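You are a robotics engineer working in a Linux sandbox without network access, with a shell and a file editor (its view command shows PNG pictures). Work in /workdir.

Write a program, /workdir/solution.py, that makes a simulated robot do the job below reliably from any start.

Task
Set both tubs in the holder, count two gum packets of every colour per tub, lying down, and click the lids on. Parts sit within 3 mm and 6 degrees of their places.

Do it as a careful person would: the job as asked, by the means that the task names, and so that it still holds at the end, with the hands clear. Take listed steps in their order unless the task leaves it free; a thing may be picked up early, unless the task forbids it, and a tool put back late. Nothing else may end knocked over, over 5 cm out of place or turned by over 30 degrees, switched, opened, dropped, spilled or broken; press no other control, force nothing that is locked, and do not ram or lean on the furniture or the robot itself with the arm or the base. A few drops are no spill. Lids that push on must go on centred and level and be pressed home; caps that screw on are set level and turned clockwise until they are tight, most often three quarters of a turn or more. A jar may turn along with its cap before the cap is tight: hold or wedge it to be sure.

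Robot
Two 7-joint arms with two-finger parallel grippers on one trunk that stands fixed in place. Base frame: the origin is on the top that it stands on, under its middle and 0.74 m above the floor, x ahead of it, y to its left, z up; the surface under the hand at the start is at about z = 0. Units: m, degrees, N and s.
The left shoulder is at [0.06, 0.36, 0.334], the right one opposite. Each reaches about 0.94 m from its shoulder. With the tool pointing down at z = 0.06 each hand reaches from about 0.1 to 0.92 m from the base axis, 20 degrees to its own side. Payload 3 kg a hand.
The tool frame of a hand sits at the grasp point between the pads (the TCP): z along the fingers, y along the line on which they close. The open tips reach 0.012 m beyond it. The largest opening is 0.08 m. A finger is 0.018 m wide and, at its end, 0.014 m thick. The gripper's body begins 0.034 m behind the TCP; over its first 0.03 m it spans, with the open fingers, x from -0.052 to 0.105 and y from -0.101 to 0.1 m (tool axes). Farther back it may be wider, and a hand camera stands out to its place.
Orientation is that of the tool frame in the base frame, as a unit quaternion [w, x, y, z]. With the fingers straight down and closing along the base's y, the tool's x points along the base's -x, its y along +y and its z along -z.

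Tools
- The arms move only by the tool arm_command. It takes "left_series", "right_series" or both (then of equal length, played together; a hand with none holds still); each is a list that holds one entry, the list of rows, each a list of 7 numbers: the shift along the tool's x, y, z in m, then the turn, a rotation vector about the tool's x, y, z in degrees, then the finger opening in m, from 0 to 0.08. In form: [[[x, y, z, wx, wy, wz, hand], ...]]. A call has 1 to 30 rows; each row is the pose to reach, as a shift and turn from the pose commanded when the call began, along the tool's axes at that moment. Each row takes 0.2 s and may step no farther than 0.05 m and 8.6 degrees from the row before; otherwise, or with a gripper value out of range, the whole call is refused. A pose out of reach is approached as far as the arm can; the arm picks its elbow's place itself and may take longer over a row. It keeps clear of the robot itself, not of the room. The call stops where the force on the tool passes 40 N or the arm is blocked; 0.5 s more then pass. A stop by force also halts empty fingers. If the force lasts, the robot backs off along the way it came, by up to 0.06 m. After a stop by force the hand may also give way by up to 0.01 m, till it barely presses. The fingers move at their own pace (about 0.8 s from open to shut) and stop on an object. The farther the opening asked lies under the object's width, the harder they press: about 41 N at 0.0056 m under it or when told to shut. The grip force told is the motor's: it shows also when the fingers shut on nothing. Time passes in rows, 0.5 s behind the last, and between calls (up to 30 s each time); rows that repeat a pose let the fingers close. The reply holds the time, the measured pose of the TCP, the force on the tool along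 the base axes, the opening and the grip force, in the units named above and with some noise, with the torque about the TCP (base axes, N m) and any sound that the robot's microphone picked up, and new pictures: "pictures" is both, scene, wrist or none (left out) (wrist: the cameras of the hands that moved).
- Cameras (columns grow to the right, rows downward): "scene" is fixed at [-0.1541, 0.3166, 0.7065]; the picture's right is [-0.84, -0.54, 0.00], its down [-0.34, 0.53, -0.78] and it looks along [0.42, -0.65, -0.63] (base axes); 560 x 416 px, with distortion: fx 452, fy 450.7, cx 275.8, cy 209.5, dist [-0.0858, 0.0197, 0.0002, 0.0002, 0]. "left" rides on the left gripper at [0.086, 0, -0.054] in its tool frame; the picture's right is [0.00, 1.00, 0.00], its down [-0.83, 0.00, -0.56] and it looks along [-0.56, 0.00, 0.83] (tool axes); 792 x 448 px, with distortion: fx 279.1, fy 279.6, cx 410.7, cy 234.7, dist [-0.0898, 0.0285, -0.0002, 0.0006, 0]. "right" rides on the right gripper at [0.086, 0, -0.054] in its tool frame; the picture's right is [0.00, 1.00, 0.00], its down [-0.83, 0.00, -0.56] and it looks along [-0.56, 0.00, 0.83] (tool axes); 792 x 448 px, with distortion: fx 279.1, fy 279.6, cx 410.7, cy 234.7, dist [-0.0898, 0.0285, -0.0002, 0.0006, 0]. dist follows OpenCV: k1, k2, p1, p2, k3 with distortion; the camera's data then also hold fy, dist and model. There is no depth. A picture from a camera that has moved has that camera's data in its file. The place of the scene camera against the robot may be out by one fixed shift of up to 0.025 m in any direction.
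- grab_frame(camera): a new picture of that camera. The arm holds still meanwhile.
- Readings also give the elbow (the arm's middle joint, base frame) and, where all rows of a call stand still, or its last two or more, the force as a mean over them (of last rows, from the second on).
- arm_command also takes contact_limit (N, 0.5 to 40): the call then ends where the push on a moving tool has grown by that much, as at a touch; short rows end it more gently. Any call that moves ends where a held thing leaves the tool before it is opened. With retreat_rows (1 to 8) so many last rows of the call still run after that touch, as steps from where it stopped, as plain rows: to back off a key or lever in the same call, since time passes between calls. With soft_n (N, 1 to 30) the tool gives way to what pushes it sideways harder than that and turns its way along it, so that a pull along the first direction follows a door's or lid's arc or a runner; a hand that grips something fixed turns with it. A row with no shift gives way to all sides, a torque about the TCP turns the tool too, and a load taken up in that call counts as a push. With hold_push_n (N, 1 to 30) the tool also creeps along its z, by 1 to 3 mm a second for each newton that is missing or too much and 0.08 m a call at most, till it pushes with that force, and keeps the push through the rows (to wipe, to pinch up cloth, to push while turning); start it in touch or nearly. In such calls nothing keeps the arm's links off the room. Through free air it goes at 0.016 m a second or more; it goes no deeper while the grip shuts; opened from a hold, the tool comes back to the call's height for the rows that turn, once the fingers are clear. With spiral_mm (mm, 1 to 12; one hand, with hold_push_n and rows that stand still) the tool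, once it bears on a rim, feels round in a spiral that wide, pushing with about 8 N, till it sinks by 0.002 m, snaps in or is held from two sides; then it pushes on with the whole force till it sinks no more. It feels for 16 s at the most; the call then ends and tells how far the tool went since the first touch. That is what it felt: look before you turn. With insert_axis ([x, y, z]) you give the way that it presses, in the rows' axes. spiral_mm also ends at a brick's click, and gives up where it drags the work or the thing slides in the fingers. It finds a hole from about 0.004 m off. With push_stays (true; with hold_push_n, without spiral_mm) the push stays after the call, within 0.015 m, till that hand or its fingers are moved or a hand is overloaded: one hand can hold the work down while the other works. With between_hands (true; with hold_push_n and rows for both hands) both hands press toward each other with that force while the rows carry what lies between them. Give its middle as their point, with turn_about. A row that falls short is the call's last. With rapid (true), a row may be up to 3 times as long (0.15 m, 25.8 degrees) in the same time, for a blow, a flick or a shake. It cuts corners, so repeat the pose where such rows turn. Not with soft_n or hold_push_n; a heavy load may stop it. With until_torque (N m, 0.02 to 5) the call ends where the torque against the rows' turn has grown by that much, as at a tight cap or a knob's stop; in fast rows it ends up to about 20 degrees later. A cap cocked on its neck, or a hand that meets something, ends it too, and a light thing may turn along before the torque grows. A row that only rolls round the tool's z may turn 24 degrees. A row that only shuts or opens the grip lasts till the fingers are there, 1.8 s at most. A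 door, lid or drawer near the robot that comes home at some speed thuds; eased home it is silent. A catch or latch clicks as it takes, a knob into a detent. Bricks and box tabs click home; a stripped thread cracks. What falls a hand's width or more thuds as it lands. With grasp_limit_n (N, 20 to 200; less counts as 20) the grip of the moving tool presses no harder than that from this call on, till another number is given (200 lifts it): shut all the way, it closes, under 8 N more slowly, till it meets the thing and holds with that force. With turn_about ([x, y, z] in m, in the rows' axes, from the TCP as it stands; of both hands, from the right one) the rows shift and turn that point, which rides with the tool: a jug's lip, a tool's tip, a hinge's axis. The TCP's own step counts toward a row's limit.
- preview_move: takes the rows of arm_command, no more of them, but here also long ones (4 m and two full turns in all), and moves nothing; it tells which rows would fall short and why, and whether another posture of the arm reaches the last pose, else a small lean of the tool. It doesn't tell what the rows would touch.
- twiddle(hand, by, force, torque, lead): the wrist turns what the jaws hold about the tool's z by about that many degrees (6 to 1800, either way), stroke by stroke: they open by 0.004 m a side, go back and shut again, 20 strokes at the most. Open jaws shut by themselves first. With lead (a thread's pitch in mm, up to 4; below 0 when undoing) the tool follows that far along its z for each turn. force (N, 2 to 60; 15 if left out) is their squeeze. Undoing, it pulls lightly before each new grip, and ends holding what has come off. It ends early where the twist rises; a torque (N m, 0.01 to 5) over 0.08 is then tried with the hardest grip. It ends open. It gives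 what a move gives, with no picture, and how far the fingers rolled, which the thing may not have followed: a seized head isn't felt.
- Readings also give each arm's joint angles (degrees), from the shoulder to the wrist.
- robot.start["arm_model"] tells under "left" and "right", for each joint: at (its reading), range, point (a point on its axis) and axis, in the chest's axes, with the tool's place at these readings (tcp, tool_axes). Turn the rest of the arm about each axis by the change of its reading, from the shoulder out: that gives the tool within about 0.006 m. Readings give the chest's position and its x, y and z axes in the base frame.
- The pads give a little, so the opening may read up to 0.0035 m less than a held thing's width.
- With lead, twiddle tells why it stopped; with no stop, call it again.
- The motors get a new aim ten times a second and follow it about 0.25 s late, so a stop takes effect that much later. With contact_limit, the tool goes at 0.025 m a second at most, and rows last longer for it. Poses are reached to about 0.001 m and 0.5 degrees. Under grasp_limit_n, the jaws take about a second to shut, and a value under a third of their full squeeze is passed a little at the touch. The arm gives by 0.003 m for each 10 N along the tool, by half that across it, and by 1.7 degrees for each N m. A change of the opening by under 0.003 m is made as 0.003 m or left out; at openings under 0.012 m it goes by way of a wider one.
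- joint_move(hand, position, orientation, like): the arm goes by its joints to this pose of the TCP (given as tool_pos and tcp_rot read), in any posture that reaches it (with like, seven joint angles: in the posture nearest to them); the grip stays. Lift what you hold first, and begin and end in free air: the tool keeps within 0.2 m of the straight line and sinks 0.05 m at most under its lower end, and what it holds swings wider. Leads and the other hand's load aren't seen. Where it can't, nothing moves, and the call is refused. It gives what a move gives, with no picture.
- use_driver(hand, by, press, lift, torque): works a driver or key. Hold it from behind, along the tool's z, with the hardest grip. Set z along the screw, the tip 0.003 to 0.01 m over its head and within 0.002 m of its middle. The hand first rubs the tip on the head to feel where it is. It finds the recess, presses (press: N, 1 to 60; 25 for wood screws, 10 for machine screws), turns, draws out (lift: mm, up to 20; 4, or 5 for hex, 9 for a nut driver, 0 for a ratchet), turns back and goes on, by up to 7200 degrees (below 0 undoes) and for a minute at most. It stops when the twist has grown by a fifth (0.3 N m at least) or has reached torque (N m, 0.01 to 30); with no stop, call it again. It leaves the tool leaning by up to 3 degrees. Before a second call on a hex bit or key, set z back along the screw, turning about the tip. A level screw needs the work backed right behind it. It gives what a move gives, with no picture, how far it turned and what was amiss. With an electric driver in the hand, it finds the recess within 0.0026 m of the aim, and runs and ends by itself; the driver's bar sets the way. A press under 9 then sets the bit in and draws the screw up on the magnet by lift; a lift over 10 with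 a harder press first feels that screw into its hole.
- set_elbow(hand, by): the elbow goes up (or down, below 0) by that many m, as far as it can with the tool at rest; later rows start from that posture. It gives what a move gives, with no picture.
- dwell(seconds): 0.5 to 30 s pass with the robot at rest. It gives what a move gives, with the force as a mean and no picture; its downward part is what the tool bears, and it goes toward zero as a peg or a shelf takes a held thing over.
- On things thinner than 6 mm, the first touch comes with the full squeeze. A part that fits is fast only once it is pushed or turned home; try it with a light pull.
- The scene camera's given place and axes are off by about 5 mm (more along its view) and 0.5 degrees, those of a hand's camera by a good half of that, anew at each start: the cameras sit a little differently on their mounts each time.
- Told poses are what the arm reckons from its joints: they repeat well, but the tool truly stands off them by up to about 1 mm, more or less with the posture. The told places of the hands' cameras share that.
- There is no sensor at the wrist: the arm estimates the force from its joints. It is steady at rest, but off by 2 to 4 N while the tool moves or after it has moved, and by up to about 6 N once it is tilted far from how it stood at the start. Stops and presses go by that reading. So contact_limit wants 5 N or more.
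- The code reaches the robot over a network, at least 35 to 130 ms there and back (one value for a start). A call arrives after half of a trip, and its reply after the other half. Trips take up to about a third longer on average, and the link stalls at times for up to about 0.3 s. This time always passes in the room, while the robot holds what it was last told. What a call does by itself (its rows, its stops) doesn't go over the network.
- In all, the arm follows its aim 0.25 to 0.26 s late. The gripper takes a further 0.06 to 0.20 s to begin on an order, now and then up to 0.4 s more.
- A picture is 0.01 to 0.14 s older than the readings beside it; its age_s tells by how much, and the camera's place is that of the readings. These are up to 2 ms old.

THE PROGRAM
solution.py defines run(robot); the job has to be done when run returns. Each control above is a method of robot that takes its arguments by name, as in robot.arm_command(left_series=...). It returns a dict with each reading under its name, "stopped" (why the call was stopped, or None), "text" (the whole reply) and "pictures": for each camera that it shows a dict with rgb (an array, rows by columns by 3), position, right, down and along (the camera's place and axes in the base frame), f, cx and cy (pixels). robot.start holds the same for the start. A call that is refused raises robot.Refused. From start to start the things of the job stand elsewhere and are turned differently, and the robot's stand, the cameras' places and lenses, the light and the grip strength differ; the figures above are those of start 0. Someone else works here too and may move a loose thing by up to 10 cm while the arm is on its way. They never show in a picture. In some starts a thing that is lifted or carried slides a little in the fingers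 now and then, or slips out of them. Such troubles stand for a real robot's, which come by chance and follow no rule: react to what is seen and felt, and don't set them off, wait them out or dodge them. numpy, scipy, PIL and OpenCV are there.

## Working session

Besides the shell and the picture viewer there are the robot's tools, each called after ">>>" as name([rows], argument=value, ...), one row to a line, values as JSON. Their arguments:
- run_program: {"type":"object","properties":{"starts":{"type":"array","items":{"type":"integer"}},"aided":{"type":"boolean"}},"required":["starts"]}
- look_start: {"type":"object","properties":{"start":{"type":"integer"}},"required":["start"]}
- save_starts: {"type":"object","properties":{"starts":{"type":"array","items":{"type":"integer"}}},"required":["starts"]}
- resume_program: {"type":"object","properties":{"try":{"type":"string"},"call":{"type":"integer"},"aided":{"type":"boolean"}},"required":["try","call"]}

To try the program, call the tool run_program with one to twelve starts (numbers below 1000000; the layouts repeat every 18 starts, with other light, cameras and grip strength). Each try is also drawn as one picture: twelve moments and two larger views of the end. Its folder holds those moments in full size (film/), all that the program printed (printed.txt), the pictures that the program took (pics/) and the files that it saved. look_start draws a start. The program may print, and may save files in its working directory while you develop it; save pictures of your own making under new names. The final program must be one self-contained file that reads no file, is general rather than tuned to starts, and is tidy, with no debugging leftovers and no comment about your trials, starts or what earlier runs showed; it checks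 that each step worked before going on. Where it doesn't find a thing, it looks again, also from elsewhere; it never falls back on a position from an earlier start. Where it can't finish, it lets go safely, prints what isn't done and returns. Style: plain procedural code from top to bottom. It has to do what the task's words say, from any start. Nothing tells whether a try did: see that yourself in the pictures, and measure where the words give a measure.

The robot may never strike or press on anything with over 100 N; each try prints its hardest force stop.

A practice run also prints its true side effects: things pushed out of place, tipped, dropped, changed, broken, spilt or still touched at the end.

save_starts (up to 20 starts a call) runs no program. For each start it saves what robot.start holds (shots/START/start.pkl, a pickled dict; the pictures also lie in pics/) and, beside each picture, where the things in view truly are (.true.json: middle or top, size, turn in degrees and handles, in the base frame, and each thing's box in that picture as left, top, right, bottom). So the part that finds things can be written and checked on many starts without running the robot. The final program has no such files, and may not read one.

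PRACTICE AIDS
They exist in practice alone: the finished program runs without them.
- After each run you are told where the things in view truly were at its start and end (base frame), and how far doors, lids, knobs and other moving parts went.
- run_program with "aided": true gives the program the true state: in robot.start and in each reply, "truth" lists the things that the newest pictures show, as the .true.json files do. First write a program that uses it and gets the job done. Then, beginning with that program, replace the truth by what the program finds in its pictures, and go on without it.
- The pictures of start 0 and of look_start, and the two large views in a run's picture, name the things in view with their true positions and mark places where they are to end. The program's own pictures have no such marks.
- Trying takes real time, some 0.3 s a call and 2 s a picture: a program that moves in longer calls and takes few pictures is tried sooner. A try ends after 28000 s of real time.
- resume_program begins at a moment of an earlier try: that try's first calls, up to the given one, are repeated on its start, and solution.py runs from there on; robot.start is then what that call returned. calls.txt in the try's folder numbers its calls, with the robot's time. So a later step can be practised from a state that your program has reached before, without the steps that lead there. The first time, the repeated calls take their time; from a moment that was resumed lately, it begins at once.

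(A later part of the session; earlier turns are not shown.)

```bash
cd /workdir && cat dev/plan.py
```

```text
# ---------------------------------------------------------------- keeping clear

def things_of(*kinds):
    return [thing for thing in THINGS if thing["kind"] in kinds]


def all_but(*ignored):
    return [thing for thing in THINGS if not any(thing is other for other in ignored) and thing["pose"] is not None]


def box_of(thing):
    if thing["kind"] == "card":
        return thing["pose"] @ frame("y", 29, (CARD_FACE[0, 0], 0, 0)) @ moved(0.073, 0, 0.152), np.array([0.075, 0.212, 0.154])
    size = np.array(MODELS[thing["kind"]]["size"])
    return thing["pose"] @ moved(z=size[2] / 2), size / 2


def obstacles(*ignored):
    return MAST_BOXES + FIXED + [box_of(thing) for thing in all_but(*ignored)]


def box_gaps(middles, radii, boxes):
    """The least distance from each set of balls to the boxes."""
    least = np.ones(len(middles))
    low, high = middles.min((0, 1)), middles.max((0, 1))
    for pose, half in boxes:
        extent = abs(pose[:3, :3]) @ half + np.max(radii) + 0.05
        if (pose[:3, 3] + extent > low).all() and (pose[:3, 3] - extent < high).all():
            beyond = abs((middles - pose[:3, 3]) @ pose[:3, :3]) - half
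            distance = np.sqrt((beyond.clip(0) ** 2).sum(-1)) + beyond.max(-1).clip(None, 0)
            least = np.minimum(least, (distance - radii).min(-1))
    return least


def ball_gaps(middles, radii, others, other_radii):
    return (norm(middles[:, :, None] - others[:, None], axis=-1) - radii[:, None] - other_radii).min((1, 2))


def surface(kind):
    """Points all over a thing, in its frame."""
    length, width, height = MODELS[kind]["size"]
    return np.concatenate([grid(np.linspace(-length, length, 5) / 2, np.linspace(-width, width, 4) / 2, z).reshape(-1, 3) for z in (0, height)])


def tool_room(tools, opening, boxes, load=None):
    """How far the hand, and what it holds, keeps from the room and the arms' feet at each of these poses."""
    tools = np.array(tools)
    balls = np.concatenate([HAND_BALLS] + [(FINGER_BALLS + (0, opening / 2, 0, 0)) * (1, side, 1, 1) for side in (1, -1)])
    wider = np.where(np.arange(len(balls)) < len(HAND_BALLS), 0, 0.022)
    if load:
        points = apply(load["hold"], surface(load["thing"]["kind"]))
        balls, wider = np.r_[balls, np.c_[points, np.zeros(len(points))]], np.r_[wider, np.full(len(points), -0.015)]
    middles, radii = balls[:, :3] @ tools[:, :3, :3].transpose(0, 2, 1) + tools[:, None, :3, 3], balls[:, 3]
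    table = (middles[..., 2] - radii)[:, :len(HAND_BALLS)].min(1)
    palm = PALM @ tools[:, :3, :3].transpose(0, 2, 1) + tools[:, None, :3, 3]
    return np.minimum.reduce([box_gaps(middles, radii, boxes), ball_gaps(middles, radii + wider, FOOT_BALLS[None, :, :3], FOOT_BALLS[:, 3]),
                              ball_gaps(palm, np.zeros(len(PALM)), FOOT_TOPS[None], 0.146), table])


def arm_balls(hand, joints):
    frames = link_frames(hand, joints)
    return np.stack([frames[int(link)][:, :3] @ (x, y, z, 1) for link, x, y, z, _ in ARM_BALLS], 1)


def arm_room(hand, joints, boxes, other_joints=PARKED):
    """How far the links keep from the room and from the robot in each of these postures."""
    middles, radii = arm_balls(hand, joints), ARM_BALLS[:, 4]
    links, outer = slice(UPPER_ARM.stop, -4), slice(UPPER_ARM.stop, None)
    own = ball_gaps(middles[:, FOREARM], radii[FOREARM], middles[:, UPPER_ARM], radii[UPPER_ARM])
    other = ball_gaps(middles[:, outer], radii[outer], arm_balls(OTHER[hand], other_joints), radii)
    room = np.minimum(box_gaps(middles[:, links], radii[links], boxes), (middles[..., 2] - radii)[:, links].min(1))
    shoulder = norm(middles[:, FOREARM.start] - ARM_FOOT[OTHER[hand]] - (0, 0, LINK_D[0]), axis=1)
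    return np.minimum.reduce([own - 0.014, other - 0.014, room - 0.01, shoulder - 0.314])


def squeeze(room):
    """The cost of having only so much room."""
    return np.where(room < 0.003, np.inf, 6 * (1 - room / 0.016).clip(0) ** 2)


def strain(hand, joints):
    """The cost of each posture: near the joints' ends, with elbow or wrist swung out, or like one that could not be reached."""
    slack = np.minimum(joints - JOINT_LOW, JOINT_HIGH - joints)
    costs = (((10 - slack).clip(0) / 5) ** 2).sum(1) + ((joints[:, [0, 2, 4]] / (130, 80, 80)) ** 2).sum(1)
    twist, bend = abs(joints[:, 4]), joints[:, 5]
    costs += ((20 - bend) / 10).clip(0, 1) * ((twist - 25) / 5).clip(0) + ((abs(joints[:, 2]) - 55) / 7).clip(0, 4)
    costs[(twist > 100) | (twist > 40) & (bend < 15)] = np.inf
    for barred in ARMS[hand]["barred"]:
        costs[abs(joints - barred).max(1) < 10] = np.inf
    return costs


def next_posture(hand, tool, joints, boxes):
    """The posture that the arm can slide into from these joints on its way to a pose nearby, and its cost."""
    options = postures(hand, tool, joints[6] + np.arange(-45, 45.1, 1.5))
    options = options[abs(options - joints).max(1) < 50]
    if len(options) == 0:
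        return None, np.inf
    costs = strain(hand, options) + squeeze(arm_room(hand, options, boxes))
    best = np.argmin(costs + (((options - joints) / 30) ** 2).sum(1))
    return options[best], costs[best]


def best_posture(hand, tools, boxes):
    """The posture at the first of these poses from which the arm follows them all most easily, and its cost."""
    options = postures(hand, tools[-1])
    options = options[np.argsort(strain(hand, options))[:100]]
    if len(options) == 0:
        return None, np.inf
    costs = strain(hand, options) + squeeze(arm_room(hand, options, boxes))
    for _ in range(3):
        joints, worst = options[np.argmin(costs)], costs.min()
        costs[abs(options - joints).max(1) < 25] = np.inf
        for tool in tools[-2::-1]:
            if np.isfinite(worst):
                joints, cost = next_posture(hand, tool, joints, boxes)
                worst = max(worst, cost)
        if np.isfinite(worst):
            return joints, float(worst)
    return None, np.inf


def stopovers(hand, start, goal):
    """Postures that may serve on the way: drawn in and raised, or near the ends with the elbow anywhere."""
    found = [np.array([[swing, lift, 0, bend, 0, 180 - lift - bend, roll]]) for swing in range(-105, 91, 15)
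             for lift, bend in ((-15, 135), (-15, 110), (5, 135)) for roll in (start[6], (start[6] + goal[6]) / 2, goal[6])]
    for tool in link_frames(hand, np.array([start, (start + goal) / 2, goal]))[-1]:
        for x, z in ((0, 0.07), (0, 0.16), (0.07, 0.05), (0.12, 0.12), (-0.08, 0.1)):
            options = postures(hand, moved(x, 0, z) @ tool)
            costs = strain(hand, options)
            while len(costs) and costs.min() < 12:
                found.append(options[[np.argmin(costs)]])
                costs[abs(options - found[-1]).max(1) < 25] = np.inf
    return np.concatenate(found)


def plan_route(hand, goal):
    """Postures that lead to the goal's in clear straight moves of the joints, or None."""
    arm, boxes = ARMS[hand], obstacles()
    ends = np.array([arm["joints"], goal])
    upright = min(0.82 if arm["load"] else 0.45, *(-link_frames(hand, ends)[-1][:, 2, 2] - 0.04))

    def along(a, b):
        return np.linspace(a, b, int(abs(b - a).max() / 3) + 3)

    def room(joints):
        tools = link_frames(hand, joints)[-1]
        return np.minimum.reduce([tool_room(tools, max(arm["opening"], 0), boxes, arm["load"]), tools[:, 2, 3] - 0.09,
                                  arm_room(hand, joints, boxes, ARMS[OTHER[hand]]["joints"]), -tools[:, 2, 2] - upright])

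    def hops(a, b):
        places = link_frames(hand, along(a, b))[-1][:, :3, 3]
        stray = norm(places - np.linspace(places[0], places[-1], len(places)), axis=1).max()
        if stray < 0.13 and places[:, 2].min() > min(places[0, 2], places[-1, 2]) - 0.03:
            return [np.array([a, b])]
        return hops(a, (a + b) / 2) + hops((a + b) / 2, b)

    def clear(a, b):
        joints = along(a, b)
        needed = np.min(end_rooms - 0.002 + abs(joints[:, None] - ends).max(2) * 0.0003, 1).clip(None, 0.02)
        return (all((room(joints[part]) > needed[part]).all() for part in (slice(1, None, 5), slice(None)))
                and all(abs(move - refused).max() > 15 for move in hops(a, b) for refused in arm["refused"]))

    end_rooms = room(ends)
    if clear(*ends):
        return [move[1] for move in hops(*ends)]
    vias = stopovers(hand, *ends)
    nodes = np.r_[ends, vias[(room(vias) > 0.02) & np.isfinite(strain(hand, vias))]]
    lengths = norm(nodes[:, None] - nodes, axis=2) + 60
    order, came_from = [(0, 0, 0, 0)], {}
    for _ in range(2500):
        while order and order[0][2] in came_from:
            heapq.heappop(order)
        if not order:
            break
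        _, length, node, before = heapq.heappop(order)
        if node == 0 or clear(nodes[before], nodes[node]):
            came_from[node] = before
            for other in set(range(len(nodes))) - set(came_from):
                further = length + lengths[node, other]
                heapq.heappush(order, (further + 1.5 * lengths[other, 1] * (other != 1), further, other, node))
        if 1 in came_from:
            route, node = [], 1
            while node:
                route, node = [move[1] for move in hops(nodes[came_from[node]], nodes[node])] + route, came_from[node]
            return route
    return None


# ---------------------------------------------------------------- choosing grips

def grip(penalty, opening, width, z, turn, pitch=0, roll=0, x=0.0, y=0.0, sink=0.0):
    """tool: the hand's pose in the thing's frame. sink: how much lower the fingertips are to meet the ground.
    hold: the thing's pose in the hand, once the pads have squared it."""
    return {"penalty": penalty, "opening": opening, "width": width, "tool": down(z, turn, pitch, roll, x, y), "sink": sink,
            "hold": inv(down(z - sink, turn, pitch, 0, x, y)), "name": (opening, turn, pitch, roll, x, y)}


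def plain_grips(kind):
    """Grips with which a thing can go straight to its place."""
    if kind in ROW:
        return [grip(abs(pitch) / 4 + abs(roll) / 6, 0.028, 0.008, 0.0265, turn, pitch, roll)
                for turn in (0, 180) for pitch in (0, 8, -8, 14, -14) for roll in (0, 6, -6, 11, -11)]
    if kind in FLAT:
        return [grip(abs(pitch) / 3 + (opening < 0.04), opening, 0.021, 0.024, turn, pitch, sink=0.012)
                for turn in (0, 180) for pitch in (0, 8, -8) for opening in (0.042, 0.032)]
    z, pitches = {"tub": (0.052, (0, 10, -10, 20, -20)), "lid": (0.02, (0, 10, -10))}[kind]
    return [grip(abs(pitch) / 8 + abs(x) * 100 + (opening < 0.08), opening, 0.058, z, turn, pitch, 0, x)
            for turn in (0, 180) for pitch in pitches for x in (0, 0.01, -0.01) for opening in (0.08, 0.07)]


def turning_grips(kind):
    """Grips at the edges all round a tub or a lid, across its width and, for a tub, from floor to rim."""
    half, grips = np.array(MODELS[kind]["size"]) / 2, []
    for across, depth in ((frame(), 0.012), (frame("x", 90), 0.004))[:2 if kind == "tub" else 1]:
        for pitch in range(0, 360, 15):
            for turn in (0, 180):
                tool = across @ down(0, turn, pitch)
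                way, width = tool[:3, 2].round(3), 2 * half @ abs(tool[:3, 1])
                inset = np.minimum(2 * half - 0.002 - abs(tool[:3, :3]) @ (0.009, 0, 0.012), depth)
                tool = moved(*(0, 0, half[2]) - np.sign(way) * (half - inset)) @ tool
                grips.append({"penalty": 0, "opening": 0.08, "width": width, "tool": tool, "sink": 0, "hold": inv(tool), "name": (depth, turn, pitch)})
    return grips


def slides(thing):
    return thing["kind"] in SLID and stands(thing["pose"])


def awkward_grips(thing):
    """Grips that serve only to move a thing to where it is easier to get at. A lid is slid under the fingertips, a rack by one of its blocks."""
    kind, leans = thing["kind"], (0, 15, -15, 28, -28, 40, -40)
    if tipped(thing["pose"]):
        return turning_grips(kind)
    if kind in ROW:
        return ([grip(abs(pitch) / 20 + abs(roll) / 8 + abs(x) * 50, 0.028, 0.008, 0.0225, turn, pitch, roll, x)
                 for turn in (0, 180) for pitch in leans for roll in (0, 11, -11) for x in (0, 0.015, -0.015)]
                + [grip(2 + abs(pitch) / 20, 0.064, 0.046, 0.0225, turn, pitch) for turn in (90, 270) for pitch in leans])
    if kind in FLAT:
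        return [grip(abs(pitch) / 10 + abs(x) * 50, width + 0.016, width, 0.024, turn + flip, pitch, 0, x, sink=0.012)
                for turn, width, x in ((0, 0.021, 0), (0, 0.021, 0.013), (0, 0.021, -0.013), (90, 0.046, 0)) for flip in (0, 180) for pitch in leans[:3]]
    if kind == "tub":
        return ([grip(abs(pitch) / 20 + abs(x) * 50, 0.074, 0.058, 0.054, turn, pitch, 0, x)
                 for turn in (0, 180) for pitch in leans for x in (0, 0.02, -0.02)]
                + [grip(2 + abs(pitch) / 20, 0.026, 0.003, 0.057, turn + flip, pitch, 0, side * x, side * y)
                   for turn, x, y in ((0, 0, 0.0275), (90, 0.0375, 0)) for flip in (0, 180) for side in (1, -1) for pitch in leans[:5]])
    if kind == "lid" and not slides(thing):
        return [grip(abs(pitch) / 20 + abs(x) * 50, 0.074, 0.058, 0.02, turn, pitch, 0, x)
                for turn in (0, 180) for pitch in leans for x in (0, 0.015, -0.015, 0.03, -0.03)]
    if kind == "lid":
        return [grip(abs(pitch) / 10 + abs(x) * 60, 0.02, 0, 0.028, turn, pitch, 0, x)
                for turn in range(0, 360, 20) for pitch in leans[:3] for x in (0, 0.015, -0.015)]
    return [grip(abs(pitch) / 12 + abs(x) * 15, 0.06, 0.05, 0.0205, turn, pitch, 0, x, y)
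            for x in (0, 0.046, -0.046, 0.084, -0.084) for y in (0.039, -0.039) for turn in (0, 180) for pitch in leans[:5]]


def approaches(tool):
    """Ways down to a pose, as (penalty, [hover, ready, pose]): from straight above, or from the side away from a foot."""
    foot = min(ARM_FOOT.values(), key=lambda foot: norm(tool[:2, 3] - foot[:2]))
    away = (tool[:2, 3] - foot[:2]) / norm(tool[:2, 3] - foot[:2])
    return [(shift * 20, [moved(*away * shift, max(HOVER - tool[2, 3], 0.07)) @ tool, moved(z=READY) @ tool, tool])
            for shift in ((0, 0.04, 0.08) if norm(tool[:2, 3] - foot[:2]) < 0.3 else (0,))]


def filled_in(stops):
    return [stops[0]] + [pose for a, b in zip(stops, stops[1:]) for pose in between(a, b, 3)]


def steep(tool):
    return tool[2, 2] < -0.4


def hand_change(hand):
    return float(norm(ARMS[hand]["joints"] - PARKED) < 30)


def plan_pick(thing, grips, limit, onward):
    """The easiest way to take the thing, counting the cost of what is to follow; None if all cost more than the limit."""
    boxes, options, later = obstacles(thing), [], {}
    for grip in (grip for grip in grips if steep(thing["pose"] @ grip["tool"])):
        for penalty, stops in approaches(thing["pose"] @ grip["tool"]):
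            cost = grip["penalty"] + penalty + squeeze(tool_room(filled_in(stops), grip["opening"], boxes).min())
            options += [(cost + hand_change(hand), hand, grip, stops, (hand, grip["name"], penalty)) for hand in HANDS]
    best = None
    for cost, hand, grip, stops, name in sorted(options, key=lambda option: option[0]):
        held = (hand, grip["hold"].tobytes())
        if cost + later.get(held, 0) < limit and name not in thing.get("failed", ()):
            joints, effort = best_posture(hand, stops, boxes)
            if cost + effort < limit and held not in later:
                later[held] = onward(hand, grip)
            cost += effort + later.get(held, 0)
            if cost < limit:
                limit, best = cost, {"thing": thing, "hand": hand, "grip": grip, "stops": stops, "joints": joints, "name": name, "cost": cost}
    return best


def on_table(pose, opening):
    """A goal. touches: the things that the hand may come near there. opening: the fingers' as they let go."""
    return {"pose": pose, "touches": [], "opening": opening, "hover": HOVER}


def plan_put(hand, thing, hold, goal):
    """The easier of the two ways round to bring a held thing down on the goal."""
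    boxes = obstacles(thing, *goal["touches"])
    ways = []
    for turn in (0, 180):
        tool = goal["pose"] @ frame("z", turn) @ inv(hold)
        stops = [moved(z=max(goal["hover"] - tool[2, 3], 0.04)) @ tool, tool]
        cost = squeeze(tool_room(filled_in(stops), goal["opening"], boxes, {"thing": thing, "hold": hold}).min()) if steep(tool) else np.inf
        joints, effort = best_posture(hand, stops, boxes) if np.isfinite(cost) else (None, np.inf)
        ways.append({"turn": turn, "joints": joints, "cost": float(cost + effort)})
    return min(ways, key=lambda way: way["cost"])


def plan_delivery(things, goals, limit):
    """The easiest way to bring one of the things straight to one of the goals."""
    best = None
    for thing in things:
        for goal in goals:
            way = plan_pick(thing, plain_grips(thing["kind"]), limit, lambda hand, grip: plan_put(hand, thing, grip["hold"], goal)["cost"])
            if way:
                limit, best = way["cost"], {**way, "goal": goal}
    return best


def place(thing, pose):
    """Notes a thing's new pose; what stands on it goes along."""
    for rider in THINGS:
        if rider.get("on") is thing:
            place(rider, pose @ inv(thing["pose"]) @ rider["pose"])
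    thing["pose"] = pose


def table_room(thing, poses):
    """How far the thing would keep from each of the others and from the table's edge, at each of these poses."""
    length, width, height = MODELS[thing["kind"]]["size"]
    points = grid(np.linspace(-length, length, 13) / 2, np.linspace(-width, width, 11) / 2, height / 2).reshape(-1, 3)
    points = np.array([apply(pose, points) for pose in poses])
    riders = [other for other in THINGS if other.get("on") is thing]
    tabs = [(holder["pose"], HOLDER_TABS) for holder in things_of("holder")]
    gaps = [box_gaps(points, 0, [box]) for box in obstacles(thing, *riders) + FOOT_BOXES + tabs]
    return np.array(gaps + [points[..., 0].min(1) - WORK_AREA[0]]).T


def slide_places(thing):
    """Poses to which the thing can be slid, the handiest first."""
    pose = thing["pose"]
    steps = [(abs(far - 0.033) + abs(turn) * 0.0008, moved(*apply(frame("z", way), (far, 0, 0))) @ pose @ frame("z", turn))
             for far in (0.02, 0.033, 0.055, 0.08, 0.12, 0.17) for way in range(0, 360, 30) for turn in (0, 18, -18, 40, -40)]
    least = np.minimum(table_room(thing, [pose]) - 0.001, 0.006)
    return [goal for _, goal in sorted(steps, key=lambda step: step[0]) if (table_room(thing, between(pose, goal, 6)) > least).all()]


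def free_places(thing, near):
    """Poses on the bare table with room all round for the thing, the nearest first."""
    spots = [frame("z", turn, (x, y, 0)) for x in np.arange(0.2, 0.6, 0.05) for y in np.arange(-0.7, 0.7, 0.05) for turn in (0, 90, 45, 135)]
    return sorted((spot for spot, room in zip(spots, table_room(thing, spots).min(1)) if room > 0.035), key=lambda spot: apart(spot, near))[::3]


def resting_poses(thing, lies, near):
    """Poses at free places of the table in which the thing lies in one of these ways."""
    length, width, height = MODELS[thing["kind"]]["size"]
    lies = [moved(z=-apply(lie, block(length, width, -height / 2, height / 2))[:, 2].min()) @ lie @ moved(z=-height / 2) for lie in lies]
    spots = free_places(thing, near)[:60]
    return [spot @ frame("z", turn) @ lie for lie in lies for spot in spots for turn in (0, 180)]


def resting_place(hand, thing, hold, opening, poses):
    """The first of these poses in which the hand can easily set the thing down, or None."""
    return next((pose for pose in poses if plan_put(hand, thing, hold, on_table(pose, opening))["cost"] < 8), None)


def plan_turning(thing, lies):
    """A way to take a thing that has tipped over and to set it down in one of these lies."""
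    def onward(hand, grip):
        pose = places[hand, grip["name"]] = resting_place(hand, thing, grip["hold"], grip["opening"], poses)
        return np.inf if pose is None else sum(8 * (1 - abs((at @ grip["tool"])[2, 2])) ** 2 for at in (thing["pose"], pose))

    for lie in lies:
        places, poses = {}, resting_poses(thing, [lie], thing["pose"])
        way = plan_pick(thing, turning_grips(thing["kind"]), HARD, onward)
        if way:
            return {**way, "to": places[way["hand"], way["grip"]["name"]]}
    return None


def plan_righting(thing):
    """A way to turn a thing that has tipped over toward standing, or else to move it to where that can be done."""
    start, lies = thing["pose"], LIES[thing["kind"]]
    now = int(np.argmax([abs(lie[2, :2]) @ abs(start[2, :2]) + lie[2, 2] * start[2, 2] for lie in lies]))
    way = plan_turning(thing, lies[:max(now, 1)])
    for pose in [] if way else resting_poses(thing, [lies[now]], start)[:24]:
        failed = thing.pop("failed", [])
        place(thing, pose)
        helps = plan_turning(thing, lies[:now])
        thing.update(pose=start, failed=failed)
        way = plan_shift(thing, pose) if helps else None
        if way:
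            break
    return way


def plan_shift(thing, pose):
    """The easiest way to slide or carry the thing to this pose on the table."""
    start, boxes = thing["pose"], obstacles(thing)

    def carried(hand, grip):
        return plan_put(hand, thing, grip["hold"], on_table(pose, grip["opening"]))["cost"]

    def slid(hand, grip):
        tools = [step @ grip["tool"] for step in [start] + between(start, pose, 3)]
        tools.append(moved(z=READY) @ tools[-1])
        cost = squeeze(tool_room(tools, grip["opening"], still).min())
        return cost + (best_posture(hand, tools[::-1], boxes)[1] if np.isfinite(cost) else 0)

    still = obstacles(thing, *[other for other in THINGS if other.get("on") is thing])
    way = plan_pick(thing, awkward_grips(thing), HARD, slid if slides(thing) else carried)
    return way and {**way, "to": pose}


def plan_easing(thing, goals):
    """A way to move the thing, or the rack that it stands in, so that it can then be brought to one of the goals."""
    if tipped(thing["pose"]):
        return plan_righting(thing)
    for mover in [thing["on"], thing] if thing.get("on") else [thing]:
        start, tries = mover["pose"], 0
        if not plan_pick(mover, awkward_grips(mover), HARD, lambda hand, grip: 0):
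            continue
        for pose in (slide_places(mover) if slides(mover) else free_places(mover, start))[:150]:
            place(mover, pose)
            helps = plan_delivery([thing], goals, EASY - 3)
            place(mover, start)
            way = plan_shift(mover, pose) if helps else None
            tries += bool(helps)
            if way:
                return way
            if tries > 12:
                break
    return None


def plan_looks(spot, hands=HANDS):
    """Postures from which a hand's camera sees this spot, one for each side, the easiest first."""
    boxes, found = obstacles(), []
    tall = [box for box in boxes + FOOT_BOXES if corners(box)[:, 2].max() > 0.1]
    for turn in range(0, 360, 45):
        for back in (0.02, 0.1, 0.19):
            tool = frame("z", turn, (*spot[:2, 3], 0)) @ down(0.2, x=-back)
            sight = np.linspace(apply(tool, CAMERA), spot[:3, 3] + (0, 0, 0.03), 12)
            if tool_room([tool], 0.08, boxes)[0] > 0.02 and box_gaps(sight[None], 0, tall)[0] > 0.015:
                for hand in hands:
                    joints, cost = best_posture(hand, [tool], boxes)
                    cost += back * 15 + hand_change(hand) * 2 + (0.5 if turn % 180 else 0) + (1 if turn % 90 else 0)
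                    found += [(cost + norm(joints - ARMS[hand]["joints"]) / 300, hand, joints, turn)] if np.isfinite(cost) else []
    best = {}
    for _, hand, joints, turn in sorted(found, key=lambda look: look[0]):
        best.setdefault(turn, (hand, joints))
    return list(best.values())
```

```bash
cd /workdir && sed -n 1,330p dev/job.py
```

```text
# ---------------------------------------------------------------- moving

class Setback(Exception):
    """A step did not work as planned."""


def note(reply):
    for hand, arm in ARMS.items():
        w, *vector = reply[hand + "_tcp_rot"]
        arm["tool"] = moved(*reply[hand + "_tool_pos"])
        arm["tool"][:3, :3] = Rotation.from_quat([*vector, w]).as_matrix()
        arm.update(joints=np.array(reply[hand + "_joint angles"], float), opening=reply[hand + "_opening"], force=reply[hand + "_ft_force"])
        arm.setdefault("aim", arm["tool"])
    LINK["reply"] = reply


def width_fits(hand, width):
    return max(0.6 * width, width - 0.004) < ARMS[hand]["opening"] + 0.001 < width + 0.005


def check_load(hand):
    arm = ARMS[hand]
    if arm["load"] and ("held thing left" in str(LINK["reply"]["stopped"]) or not width_fits(hand, arm["load"]["width"])):
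        thing, arm["load"] = arm["load"]["thing"], None
        thing.update(pose=None, near=arm["tool"])
        raise Setback(f"the {thing['kind']} is not in the {hand} hand")


def glide(hand, *stops, opening=None, step=0.03, rest=0, **options):
    """Moves the tool in straight lines through the stops; tells whether it got to the last."""
    arm = ARMS[hand]
    arm["order"] = arm["order"] if opening is None else opening
    poses = []
    for start, end in zip((arm["aim"],) + stops, stops or (arm["aim"],)):
        change = difference(start, end)
        poses += between(start, end, int(max(norm(change[:3]) / 1000 / step, norm(change[3:]) / 6)) + 1)
    poses += poses[-1:] * rest
    for first in range(0, len(poses), 30):
        batch = poses[first:first + 30]
        rows = [[*(difference(arm["aim"], pose) / (1000, 1000, 1000, 1, 1, 1)).tolist(), arm["order"]] for pose in batch]
        note(LINK["robot"].arm_command(**{hand + "_series": [rows]}, **options))
        short = (LINK["reply"]["stopped"] or "out of reach" in LINK["reply"]["text"] or "hold_push_n" in options
                 or apart(arm["tool"], batch[-1]) > 0.004)
        arm["aim"] = arm["tool"] if short else batch[-1]
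        check_load(hand)
        if short:
            return False
    return True


def go(hand, *stops, **options):
    if not glide(hand, *stops, **options):
        raise Setback(f"the {hand} hand was held up")


def hop(hand, joints):
    """One move by the joints; tells whether the robot took it. A posture that it refuses is tried with the elbow swung."""
    arm, tool = ARMS[hand], link_frames(hand, joints)[-1][0]
    *vector, w = Rotation.from_matrix(tool[:3, :3]).as_quat().tolist()
    swung = postures(hand, tool, joints[6] + np.arange(-40, 41, 8))
    swung = sorted((other for other in swung if 5 < abs(other - joints).max() < 60
                    and arm_room(hand, other, obstacles(), ARMS[OTHER[hand]]["joints"])[0] > 0.005), key=lambda other: norm(other - joints))
    for like in [joints] + swung[:4]:
        try:
            note(LINK["robot"].joint_move(hand=hand, position=tool[:3, 3].tolist(), orientation=[w, *vector], like=like.tolist()))
        except LINK["robot"].Refused:
            continue
        arm["aim"] = arm["tool"] if LINK["reply"]["stopped"] else tool
        check_load(hand)
        if LINK["reply"]["stopped"]:
            raise Setback(f"the {hand} arm was held up")
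        return True
    arm["refused"].append(np.array([arm["joints"], joints]))
    return False


def travel(hand, joints):
    """Brings the arm to this posture, with the other one out of the way."""
    arm = ARMS[hand]
    if norm(difference(arm["tool"], link_frames(hand, joints)[-1][0])) < 6 and abs(arm["joints"] - joints).max() < 25:
        return
    if joints is not PARKED:
        travel(OTHER[hand], PARKED)
    for _ in range(3):
        route = plan_route(hand, joints)
        if route is None:
            break
        if all(hop(hand, via) for via in route):
            return
    arm["barred"].append(joints)
    raise Setback(f"the {hand} arm has no clear way")


def rise(hand, height=HOVER):
    """Lifts the hand straight up; near an arm's foot it also backs away from it."""
    tool = ARMS[hand]["aim"]
    if tool[2, 3] < height - 0.005:
        ways = [[ready, moved(z=height - hover[2, 3]) @ hover] for _, (hover, ready, _) in approaches(tool)]
        ways = [way[1:] if height - tool[2, 3] < READY else way for way in ways]
        glide(hand, *max(ways, key=lambda way: min(tool_room(way[-1:], ARMS[hand]["opening"], MAST_BOXES)[0], 0.01)))


def lower(hand, tool, limit=7):
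    """Goes down slowly till the load touches; gives how far above this pose that is."""
    for _ in range(2):
        glide(hand, moved(z=-0.004) @ tool, step=0.003, contact_limit=limit)
        height = ARMS[hand]["tool"][2, 3] - tool[2, 3]
        if height < 0.003:
            break
    return height


def feel_down(hand, above, below, shifts):
    """Goes down; where something is in the way, it tries again at the next of the shifts. Gives the one that was free, or None."""
    for shift in shifts:
        go(hand, shift @ above, rest=1)
        if glide(hand, shift @ below, step=0.005, rest=1, contact_limit=8):
            return shift
        above = moved(z=ARMS[hand]["tool"][2, 3] + 0.006 - below[2, 3]) @ below
        go(hand, shift @ above)
    return None


def feel_round(hand, force, width):
    """Presses the load down, feeling in a spiral for the place where it sinks."""
    glide(hand, rest=2, hold_push_n=force, spiral_mm=width, insert_axis=(-ARMS[hand]["aim"][2, :3]).tolist())


def clicked():
    return "snap" in str(LINK["reply"].get("heard"))


def let_go(hand, opening):
    ARMS[hand]["load"] = None
    glide(hand, opening=opening, rest=1)


# ---------------------------------------------------------------- looking

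def snap(hand, opening=None):
    glide(hand, opening=opening, rest=1, pictures="wrist")
    arm = ARMS[hand]
    arm["aim"] = arm["tool"]
    return make_view(hand, LINK["reply"]["pictures"][hand], arm["tool"], arm["opening"])


def look(hand, opening=None):
    return bare(snap(hand, opening))


def survey(x, pitch):
    """Pictures of the whole table from high up."""
    views = []
    for hand, y in (("left", 0.68), ("left", 0.42), ("left", 0.14), ("right", -0.12), ("right", -0.4), ("right", -0.68)):
        joints, cost = best_posture(hand, [down(0.44, 0, pitch, x=x, y=y)], obstacles())
        if np.isfinite(cost):
            travel(hand, joints)
            views.append(snap(hand, 0.08))
    for hand in HANDS:
        if hand not in MOUNT:
            calibrate(hand, views)
    return [bare(view) for view in views]


def around(pose, reach=0.15):
    return pose[0, 3] - reach, pose[0, 3] + reach, pose[1, 3] - reach, pose[1, 3] + reach


def is_other(thing, pose):
    """Whether a thing that shows at this pose is another one of the kind, which is known already."""
    gap = 0.015 if thing["kind"] in PACKETS else 0.04
    return any(colour_of(other) == colour_of(thing) and apart(other["pose"], pose) < gap for other in all_but(thing))


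def masked(views, things):
    return [without(view, [solid(thing) for thing in things], 1) for view in views]


def large_things(*ignored):
    return [thing for thing in all_but(*ignored) if thing["kind"] not in PACKETS]


def refit(thing, views, freedom=ON_TABLE, near=False):
    """Brings the thing's pose up to date from these views; tells whether they show it. near: it has just been seen there."""
    model, packet = MODELS[thing["kind"]], thing["kind"] in PACKETS
    plain = not packet and stands(thing["pose"])
    views = masked(views, large_things(thing)) if plain else views
    needed = model["close"] * (0.6 if near else 1)
    pose, support = fit_outline(views, thing["pose"], model["outlines"][:1 if tipped(thing["pose"]) else 2], freedom, (10, 5, 2))
    if support < 0.7 and not near and plain:
        for found in find(views, thing["kind"], around(thing["pose"])):
            other, better = fit_outline(views, found["pose"], model["outlines"], reaches=(4, 2))
            if better > support + 0.1 and not is_other(thing, other):
                pose, support = turned_like(other, thing["pose"]), better
    if support >= needed:
        place(thing, pose)
    return support >= needed


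def views_from(looks):
    for hand, joints in looks:
        try:
            travel(hand, joints)
        except Setback:
            continue
        yield snap(hand, 0.08)


def close_views(spot, count=3):
    """Views of a spot from near by, from one side after another."""
    return (bare(view) for view in views_from(plan_looks(spot)[:count]))


def confirm(thing):
    return any(refit(thing, [view]) for view in close_views(thing["pose"], 2))


def tune(hand, holder):
    """Settles the camera's mount, and where the holder stands as this arm reckons."""
    looks = sorted(plan_looks(holder["pose"], [hand])[:5], key=lambda look: look[1][6])
    views = list(views_from(looks))
    if len(views) > 1:
        seen = calibrate_finely(hand, views, holder["pose"], [solid(thing) for thing in large_things(holder)])
        if not holder.get("tuned"):
            holder.update(pose=seen, tuned=True)
        ARMS[hand]["offset"] = seen @ inv(holder["pose"])


def read_rack(rack, least=1):
    """Finds the rack's exact pose and the colours of the packets in it, from at least so many views."""
    THINGS[:] = [thing for thing in THINGS if thing.get("on") is not rack]
    views = []
    for view in close_views(rack["pose"]):
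        if refit(rack, [view]):
            views.append(view)
            colours = [colour_at(views, rack["pose"] @ slot) for slot in SLOTS]
            if all(colours) and len(views) >= least:
                break
    if views:
        THINGS.extend({"kind": colour, "pose": rack["pose"] @ slot, "on": rack} for colour, slot in zip(colours, SLOTS) if colour)
    return bool(views)


def wall_at(x):
    return moved(x + 0.3, 0, 0.5), np.array([0.3, 2, 1])


def find_everything():
    views = []
    for x, pitch in SURVEYS:
        views += survey(x, pitch)
        THINGS.clear()
        spare = {}
        for kind, count in (("card", 2), ("rack", 2), ("holder", 1), ("lid", 2), ("tub", 2)):
            found = find(masked(views, THINGS), kind)
            THINGS.extend(found[:count])
            spare[kind] = found[count:]
        wall = max([solid(card)[:, 0].max() for card in things_of("card")], default=WORK_AREA[1])
        FIXED[:] = clutter(masked(views, THINGS)) + [wall_at(wall)]
        for tub in things_of("tub"):
            while not confirm(tub):
                if not spare["tub"]:
                    THINGS[:] = all_but(tub)
                    break
                tub.update(spare["tub"].pop(0))
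        if len(things_of("rack", "holder", "lid", "tub")) == 7 and confirm(*things_of("holder")):
            holder, = things_of("holder")
            holder["pose"] = turned_like(holder["pose"], frame("z", 90))
            for hand in sorted(HANDS, key=hand_change):
                tune(hand, holder)
            if all(read_rack(rack) for rack in things_of("rack")):
                if any(len(things_of(colour)) != 4 for colour in ROW):
                    for rack in things_of("rack"):
                        read_rack(rack, 3)
                return
    raise Setback("not all the parts are to be seen")


def colour_of(packet):
    return packet["kind"].split()[-1]


def places_to_look(thing):
    """Where a thing was last, and then where else something like it shows from high up."""
    yield thing["near"]
    for way in SURVEYS:
        yield from lumps(masked(survey(*way), all_but(thing)), MODELS[thing["kind"]], around(thing["near"], 0.35))[:2]


def make_out(thing, spot):
    """Looks at a spot from several sides; gives the thing as it shows there, or None."""
    views, area, kind = list(close_views(spot, 5)), around(spot, 0.2), thing["kind"].split()[-1]
    if len(views) < 2:
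        return None
    alone = masked(views, all_but(thing))
    bedded = masked(views, [other for other in all_but(thing) if other["kind"] not in BEDS.get(kind, ())])
    if kind == "rack":
        found = find(alone, kind, area)
    else:
        found = [fit_any_way(bedded, lie, middle) for middle in lumps(alone if kind == "tub" else bedded, MODELS[kind], area)
                 for lie in ((kind, "flat " + kind) if kind in ROW else (kind,))]
    return max((guess for guess in found if guess and not is_other(thing, guess["pose"])), key=lambda guess: guess["sure"], default=None)


def find_again(thing):
    """Looks for a thing that is not where it was. A packet that left the hand near a tub and is nowhere outside lies in that tub."""
    near, packet = thing["near"], thing["kind"] in PACKETS
    thing["on"] = None
    for spot in places_to_look(thing):
        found = make_out(thing, spot)
        if found and apart(found["pose"], spot) > 0.06:
            found = make_out(thing, found["pose"])
        if found:
            thing.update(found, failed=[])
            if thing["kind"] != "rack" or read_rack(thing):
                return
            thing["pose"] = None
    THINGS[:] = [other for other in THINGS if other is not thing]
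    tubs = [tub for tub in things_of("tub") if packet and "goal" in tub and near[2, 3] > 0.03 and apart(tub["pose"], near) < 0.1]
    if not tubs:
        raise Setback(f"a {thing['kind']} is lost")
    min(tubs, key=lambda tub: apart(tub["pose"], near))["packets"].append(colour_of(thing))


# ---------------------------------------------------------------- taking and moving things

def lose(thing):
    THINGS[:] = [other for other in THINGS if other.get("on") is not thing]
```

```bash
cd /workdir && sed -n 331,800p dev/job.py; cat dev/drop2.py
```

```text
    thing.update(pose=None, near=thing["pose"])
    raise Setback(f"a {thing['kind']} is not where it was")


def sight(thing, views, near):
    """Checks the thing's pose from the hand that is to take it."""
    before, rack = thing["pose"], thing.get("on")
    rack_seen = rack and (near or refit(rack, views))
    if not refit(thing, views, SIDEWAYS if rack else ON_TABLE, near):
        if rack and not rack_seen:
            lose(rack)
        if not rack or colour_at(views, thing["pose"]) != thing["kind"] and apart(before, thing["pose"]) < 0.012:
            lose(thing)
    change = difference(before, thing["pose"])
    if norm(change[:3]) > 12 or norm(change[3:]) > 12:
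        thing["failed"] = []
        raise Setback(f"a {thing['kind']} has been moved")


def come_down(way):
    """Brings the fingers to just above the planned grip, and gives that grip's pose as the camera has it."""
    thing, hand, grip = way["thing"], way["hand"], way["grip"]
    thing.setdefault("failed", []).append(way["name"])
    travel(hand, way["joints"])
    sight(thing, [look(hand, grip["opening"])], near=False)
    go(hand, moved(z=READY) @ thing["pose"] @ grip["tool"])
    sight(thing, [look(hand)], near=True)
    tool = thing["pose"] @ grip["tool"]
    if tool_room([tool], grip["opening"], obstacles(thing))[0] < 0:
        raise Setback(f"there is no room at the {thing['kind']}")
    return tool


def shut(hand, thing, grip):
    glide(hand, opening=0)
    if not width_fits(hand, grip["width"]):
        glide(hand, opening=grip["opening"])
        lose(thing)


def touch_down(hand, tool, lift):
    """Lowers the hand till the fingertips touch, as they are to at this pose; then lifts it by so much."""
    go(hand, moved(z=0.012) @ tool, step=0.006, rest=1, contact_limit=8)
    if glide(hand, moved(z=-0.008) @ tool, step=0.002, contact_limit=6) or ARMS[hand]["tool"][2, 3] > tool[2, 3] + 0.005:
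        raise Setback("the fingertips did not touch as planned")
    glide(hand, moved(z=lift) @ ARMS[hand]["aim"])


def take(way):
    thing, hand, grip = way["thing"], way["hand"], way["grip"]
    tool = come_down(way)
    if grip["sink"]:
        touch_down(hand, moved(z=-grip["sink"]) @ tool, 0.001)
    else:
        go(hand, moved(z=0.022) @ tool, tool, step=0.006, rest=1, contact_limit=8)
    shut(hand, thing, grip)
    ARMS[hand]["load"] = {"thing": thing, "hold": grip["hold"], "width": grip["width"]}
    thing.update(pose=None, on=None, failed=[])
    go(hand, moved(z=0.012) @ tool, step=0.006)
    rise(hand, max(HOVER, tool[2, 3] + 0.05))


def bring_over(hand, goal):
    """Carries the load to above the goal; gives the pose that it is to take there, as this arm reckons."""
    arm, load = ARMS[hand], ARMS[hand]["load"]
    for _ in range(4):
        way, barred = plan_put(hand, load["thing"], load["hold"], goal), len(arm["barred"])
        if not np.isfinite(way["cost"]):
            break
        try:
            travel(hand, way["joints"])
        except Setback:
            if len(arm["barred"]) > barred and arm["load"]:
                continue
            raise
        return arm["offset"] @ goal["pose"] @ frame("z", way["turn"])
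    raise Setback(f"the {load['thing']['kind']} can't be brought to its place")


def set_down(hand, pose, opening):
    """Puts the load on the bare table, and sees how it has come to lie."""
    thing, hold = ARMS[hand]["load"]["thing"], ARMS[hand]["load"]["hold"]
    tool = bring_over(hand, on_table(pose, opening)) @ inv(hold)
    go(hand, moved(z=0.04) @ tool)
    lower(hand, tool, 6)
    let_go(hand, opening)
    thing.update(pose=None, near=pose)
    rise(hand)
    find_again(thing)


def shift(way):
    """Moves a thing to another place on the table."""
    thing, hand, grip = way["thing"], way["hand"], way["grip"]
    if not slides(thing):
        take(way)
        set_down(hand, way["to"], grip["opening"])
        return
    tool = come_down(way)
    touch_down(hand, tool, 0.001 if grip["width"] else -0.0025)
    start, end, level = thing["pose"], way["to"] @ grip["tool"], ARMS[hand]["aim"]
    if grip["width"]:
        shut(hand, thing, grip)
    glide(hand, moved(z=level[2, 3] - end[2, 3]) @ end, step=0.004 if grip["width"] else 0.002, rest=1, contact_limit=20)
    glide(hand, opening=grip["opening"])
    reached = ARMS[hand]["tool"] @ inv(tool) @ start
    place(thing, levelled(reached))
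    rise(hand)
    refit(thing, [look(hand)])
    thing.update(failed=[], slid=thing.get("slid", np.eye(4)) @ inv(start) @ thing["pose"])


def unload():
    """Sets whatever the hands hold on a free place of the table."""
    for hand, arm in ARMS.items():
        if arm["load"]:
            thing, hold, opening = arm["load"]["thing"], arm["load"]["hold"], min(arm["load"]["width"] + 0.02, 0.08)
            spot = resting_place(hand, thing, hold, opening, resting_poses(thing, LIES.get(thing["kind"], [frame()]), arm["tool"]))
            if spot is None:
                raise Setback(f"there is no place for the {thing['kind']}")
            set_down(hand, spot, opening)


def fetch(kinds, goals):
    """Takes a thing of the first of these kinds that can be brought to one of the goals, first moving it if it is hard to get at."""
    for kind in dict.fromkeys(kinds):
        for _ in range(5):
            things = [thing for thing in things_of(kind) if "goal" not in thing]
            way = plan_delivery(things, goals, EASY)
            easing = None if way else next(filter(None, (plan_easing(thing, goals) for thing in things)), None)
            if not easing:
                break
            shift(easing)
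        way = way or plan_delivery([thing for thing in things_of(kind) if "goal" not in thing], goals, HARD)
        if way:
            take(way)
            return way["hand"], way["thing"], way["goal"]
    for thing in THINGS:
        thing["failed"] = []
    raise Setback(f"no {kinds[0]} can be reached")


def keep_trying(step, *details):
    """Does a step. After a setback the hands come clear and get free, what has strayed is found, and the step starts anew."""
    for attempt in range(7):
        try:
            for hand in HANDS if attempt else ():
                rise(hand, HOVER + 0.01)
            unload()
            for thing in [thing for thing in THINGS if thing["pose"] is None]:
                find_again(thing)
            step(*details)
            return True
        except Setback as setback:
            print("Setback:", setback)
    return False


# ---------------------------------------------------------------- the steps of the job

def seat_tub():
    holder, = things_of("holder")
    filled = [tub["goal"]["pocket"] for tub in things_of("tub") if "goal" in tub]
    goals = [{"pose": holder["pose"] @ POCKETS[k], "pocket": k, "touches": [holder], "opening": 0.08, "hover": 0.15} for k in (0, 1) if k not in filled]
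    hand, tub, goal = fetch(["tub"], goals)
    tool = bring_over(hand, goal) @ inv(ARMS[hand]["load"]["hold"])
    look(hand)
    lift = 0.045
    for along, across in POCKET_TRIES:
        target = moved(*goal["pose"][:3, :2] @ (along, across) / 1000) @ tool
        go(hand, moved(z=lift) @ target, rest=2)
        height = lower(hand, target)
        if not 0.004 < height < 0.016:
            break
        lift = height + 0.008
        go(hand, moved(z=0.008) @ ARMS[hand]["aim"])
    if height > 0.004:
        raise Setback("the tub does not go into its pocket")
    let_go(hand, 0.08)
    tub.update(pose=goal["pose"], goal=goal, packets=[], row=0)
    rise(hand, 0.16)
    look(hand)


def missing(tub):
    """The colours that the tub still lacks, in the order in which they go in."""
    colours = list(FILLING)
    for colour in tub["packets"]:
        if colour in colours:
            colours.remove(colour)
    return colours


def pass_rim(hand, above, below, shifts):
    shift = feel_down(hand, above, below, shifts)
    if shift is None:
        raise Setback("the packet does not go into the tub")
    return shift


def join_row(hand, tub, tool):
    """Lowers a packet into the tub on its long edge, and with it pushes those that are there along to make the row."""
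    def aside(along=0.0, across=0.0, up=0.0):
        """A shift in mm. The hand leans as it goes along, which keeps the fingers off the rim."""
        return middle @ frame("y", -SWING * along, np.array([along, across, up]) / 1000) @ inv(middle)

    arm, middle = ARMS[hand], ARMS[hand]["offset"] @ tub["pose"] @ moved(z=PACKET_LIFT)
    tool = aside(up=10 * norm(tool[:2, 2])) @ tool
    guess, *strokes = STROKES[tub["row"]]
    entry = clear_entry(look(hand), arm["offset"] @ tub["pose"], guess) if tub["row"] else guess
    past_rim = pass_rim(hand, aside(entry, 0, 64) @ tool, aside(entry, 0, 42) @ tool, [aside(0, mm) for mm in (0, 2.5, -2.5, 5, -5)])
    glide(hand, past_rim @ aside(entry, 0, 20) @ tool, step=0.005, rest=1, contact_limit=8)
    tool = moved(*(arm["aim"] - arm["tool"])[:2, 3]) @ past_rim @ tool
    entries = [aside(mm) for mm in entry + np.array([0, 1.5, -1.5, 3, -3, 5, -5, 8, -8]) if abs(mm) < 9]
    if feel_down(hand, moved(z=max(arm["aim"][2, 3] - tool[2, 3], 0.018)) @ tool, tool, entries) is not None:
        for stroke in strokes:
            glide(hand, aside(stroke) @ tool, step=0.003, contact_limit=12)
        side = np.clip(difference(middle, arm["aim"] @ inv(tool) @ middle)[0], -5.3, 5.3)
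        glide(hand, aside(side) @ tool, aside(side, 0, 2) @ tool, step=0.003, rest=1, contact_limit=12)
        tub["row"] += 1


def lay_on_top(hand, tub, tool):
    """Lowers a packet that is held flat onto those that are in the tub."""
    shifts = [moved(*tub["pose"][:3, 1] * mm / 1000) for mm in (0, 3, -3, 6, -6, 9, -9)]
    past_rim = pass_rim(hand, moved(z=0.064) @ tool, moved(z=0.042) @ tool, shifts)
    glide(hand, past_rim @ moved(z=0.025) @ tool, step=0.003, rest=1, contact_limit=8)


def add_packet(tub):
    """Brings the tub the next packet that it lacks. Those that have fallen flat go in last."""
    if not missing(tub):
        return
    goal = {"pose": tub["pose"] @ frame("z", 90, (0, 0, PACKET_LIFT)), "touches": things_of("holder", "tub"), "opening": 0.012, "hover": 0.125}
    hand, packet, goal = fetch(missing(tub) + ["flat " + colour for colour in missing(tub)], [goal])
    arm, load = ARMS[hand], ARMS[hand]["load"]
    tool = bring_over(hand, goal) @ inv(load["hold"])
    (lay_on_top if packet["kind"] in FLAT else join_row)(hand, tub, tool)
    let_go(hand, load["width"] + 0.004)
    THINGS[:] = [thing for thing in THINGS if thing is not packet]
    tub["packets"].append(colour_of(packet))
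    go(hand, moved(z=0.012) @ arm["aim"], moved(z=0.125 - tool[2, 3]) @ tool, step=0.02)
    look(hand, 0.028)


def measure_hold(hand):
    """Sees how far the lid has slid and tipped between the pads; gives its pose in the hand."""
    view, hold = look(hand), ARMS[hand]["load"]["hold"]
    pose, support = fit_outline([view], view["tool"] @ hold, MODELS["lid"]["outlines"], (8, 0.5, 2, 0, 3, 0), (16, 8, 4, 2))
    return hold @ nudge(difference(view["tool"] @ hold, pose) * (1, 0, 0, 0, 1, 0)) if support > 0.3 else hold


def press_home(hand):
    """Presses down in small steps till there is a click or the push is firm; tells whether it clicked."""
    for _ in range(8):
        if clicked() or ARMS[hand]["force"][2] > 18:
            break
        glide(hand, moved(z=-0.0015) @ ARMS[hand]["aim"], rest=2)
    return clicked()


def press_lid(hand, seat):
    """Presses on the middle of a lid with the shut fingertips; tells whether it is home."""
    tips = moved(*seat[:3, 3] + (0, 0, 0.0275) - ARMS[hand]["aim"][:3, 3]) @ ARMS[hand]["aim"]
    go(hand, moved(z=0.02) @ tips, opening=0, rest=5)
    glide(hand, moved(z=-0.004) @ tips, step=0.002, contact_limit=5)
    return press_home(hand) or ARMS[hand]["tool"][2, 3] < tips[2, 3] + 0.002


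def put_lid(goals):
    """Sets a lid on a tub and pushes it in as far as the hand that holds it can; also tells whether it clicked."""
    hand, lid, goal = fetch(["lid"], goals)
    seat = bring_over(hand, goal)
    tool = seat @ inv(measure_hold(hand))
    for along in (0, 0.003, -0.003):
        target = moved(*seat[:3, 0] * along) @ tool
        go(hand, moved(z=0.018) @ target, rest=2)
        glide(hand, moved(z=-0.002) @ target, step=0.002, contact_limit=6)
        home = clicked() or ARMS[hand]["tool"][2, 3] < tool[2, 3] + 0.004 and press_home(hand)
        if not home and ARMS[hand]["tool"][2, 3] > tool[2, 3] + 0.002:
            feel_round(hand, 16, 4)
            home = clicked()
        if home or ARMS[hand]["tool"][2, 3] < tool[2, 3] + 0.002:
            let_go(hand, 0.08)
            lid["pose"] = goal["pose"]
            go(hand, moved(z=0.04) @ tool)
            return hand, lid, goal, home
        go(hand, moved(z=0.014) @ ARMS[hand]["aim"])
    raise Setback("the lid does not go on")


def reach_resting_lid(goals):
    """Brings a hand over a lid that lies in its seat already, if there is one."""
    for lid, goal in ((lid, goal) for lid in things_of("lid") for goal in goals if "goal" not in lid):
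        change = difference(goal["pose"], turned_like(lid["pose"], goal["pose"]))
        way = norm(change[:3]) < 5 and norm(change[3:]) < 5 and plan_pick(lid, plain_grips("lid"), HARD, lambda hand, grip: 0)
        if way:
            travel(way["hand"], way["joints"])
            return way["hand"], lid, goal, False
    return None


def close_tub():
    tubs = [tub for tub in things_of("tub") if not missing(tub) and not tub.get("closed")]
    goals = [{"pose": tub["pose"] @ LID_ON_TUB, "tub": tub, "touches": things_of("holder", "tub"), "opening": 0.08, "hover": 0.135} for tub in tubs]
    hand, lid, goal, home = reach_resting_lid(goals) or put_lid(goals)
    home = press_lid(hand, ARMS[hand]["offset"] @ goal["pose"]) or home
    rise(hand, 0.15)
    look(hand, 0.08)
    if not home:
        lose(lid)
    lid.update(pose=goal["pose"], goal=goal)
    goal["tub"]["closed"] = True


def tidy_rack(rack):
    """Slides a rack back that had to be moved far."""
    for _ in range(4):
        home = rack["pose"] @ inv(rack.get("slid", np.eye(4)))
        change = difference(home, rack["pose"])
        if norm(change[:3]) < 40 and norm(change[3:]) < 24:
            return
        way = next(filter(None, (plan_shift(rack, pose) for pose in between(rack["pose"], home, 4)[:0:-1])), None)
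        if way:
            shift(way)
    raise Setback("a rack can't be slid back")


def do_job():
    """Gives what could not be done."""
    for hand, arm in ARMS.items():
        x, _, z = arm["aim"][:3, 3]
        raised = moved(z=max(0.42 - z, 0)) @ arm["aim"]
        glide(hand, raised, moved(x=min(0.48 - x, 0)) @ raised)
    FIXED[:] = [wall_at(0.6), (moved(0.6, 0, 0.14), np.array([0.35, 2, 0.14]))]
    if not keep_trying(find_everything):
        return ["the parts were not all found; nothing is packed"]
    if not (keep_trying(seat_tub) and keep_trying(seat_tub)):
        return ["a tub is not in the holder; nothing is packed"]
    for tub in things_of("tub"):
        while missing(tub) and keep_trying(add_packet, tub):
            pass
    undone = [f"a {colour} packet is missing from a tub" for tub in things_of("tub") for colour in missing(tub)]
    undone += ["a lid is not on" for tub in things_of("tub") if missing(tub) or not keep_trying(close_tub)]
    return undone + ["a rack is out of place" for rack in things_of("rack") if not keep_trying(tidy_rack, rack)]


def run(robot):
    LINK["robot"] = robot
    note(robot.start)
    undone = do_job()
    keep_trying(unload)
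    for hand in HANDS:
        let_go(hand, 0.08)
        keep_trying(travel, hand, PARKED)
    print("Not done: " + "; ".join(undone) if undone else "Both tubs are filled and closed.")

# test harness: lets tubs and lids fall on the way; no packets are packed
_bring = bring_over; _D["n"] = {"tub": 0, "lid": 0}; MAX_SETBACKS = 24
def missing(tub): return []
def bring_over(hand, goal):
    arm = ARMS[hand]; load = arm["load"]; kind = load["thing"]["kind"]
    rng = np.random.default_rng(int(abs(arm["tool"][1, 3]) * 1e6) + _D["calls"])
    if kind == DROPPED and goal["touches"] and _D["n"][kind] < 6 and rng.uniform() < 0.85:
        _D["n"][kind] += 1
        here = arm["aim"]; pose = _bring(hand, goal); there = arm["aim"]
        way = (here - there)[:2, 3]; way /= max(norm(way), 1e-6)
        back = rng.choice([0, rng.uniform(0.01, 0.06), rng.uniform(0.04, 0.16), rng.uniform(0.04, 0.16)])
        speed = min(back, 0.1) * 0.3
        start = moved(*way * (back + 2.5 * speed), back * 0.1) @ there @ frame("z", rng.normal() * back * 150)
        if tool_room(between(there, start, 8), 0.08, obstacles(), load).min() > 0.004 and np.isfinite(best_posture(hand, [there, start], obstacles())[1]):
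            glide(hand, start, rest=2)
            rows = [[*(difference(arm["aim"], moved(*-way * speed * k) @ start) / (1000, 1000, 1000, 1, 1, 1)).tolist(), 0.066] for k in range(1, 5)]
            log("== DROP", kind, "back %.3f" % back)
            arm["load"] = None
            note(LINK["robot"].arm_command(**{hand + "_series": [rows]})); arm["aim"] = arm["tool"]
            glide(hand, opening=0, rest=3); arm["load"] = load
            log("     lies", [(t["centre"], t["yaw"], t.get("tilt")) for t in LINK["reply"]["truth"] if t["name"].endswith(kind)])
            check_load(hand)
    return _bring(hand, goal)
_wrap("find_again", lambda r, dt, b, t: log("== found", t["kind"], _p(t["pose"]), "tilt %.0f" % np.degrees(np.arccos(min(t["pose"][2, 2], 1))), "%.2f" % t.get("sure"), _true(t["kind"], t["pose"]), "%.0fs" % dt))
DROPPED = "lid" if int(time.time() * 1000) % 2 else "tub"
```

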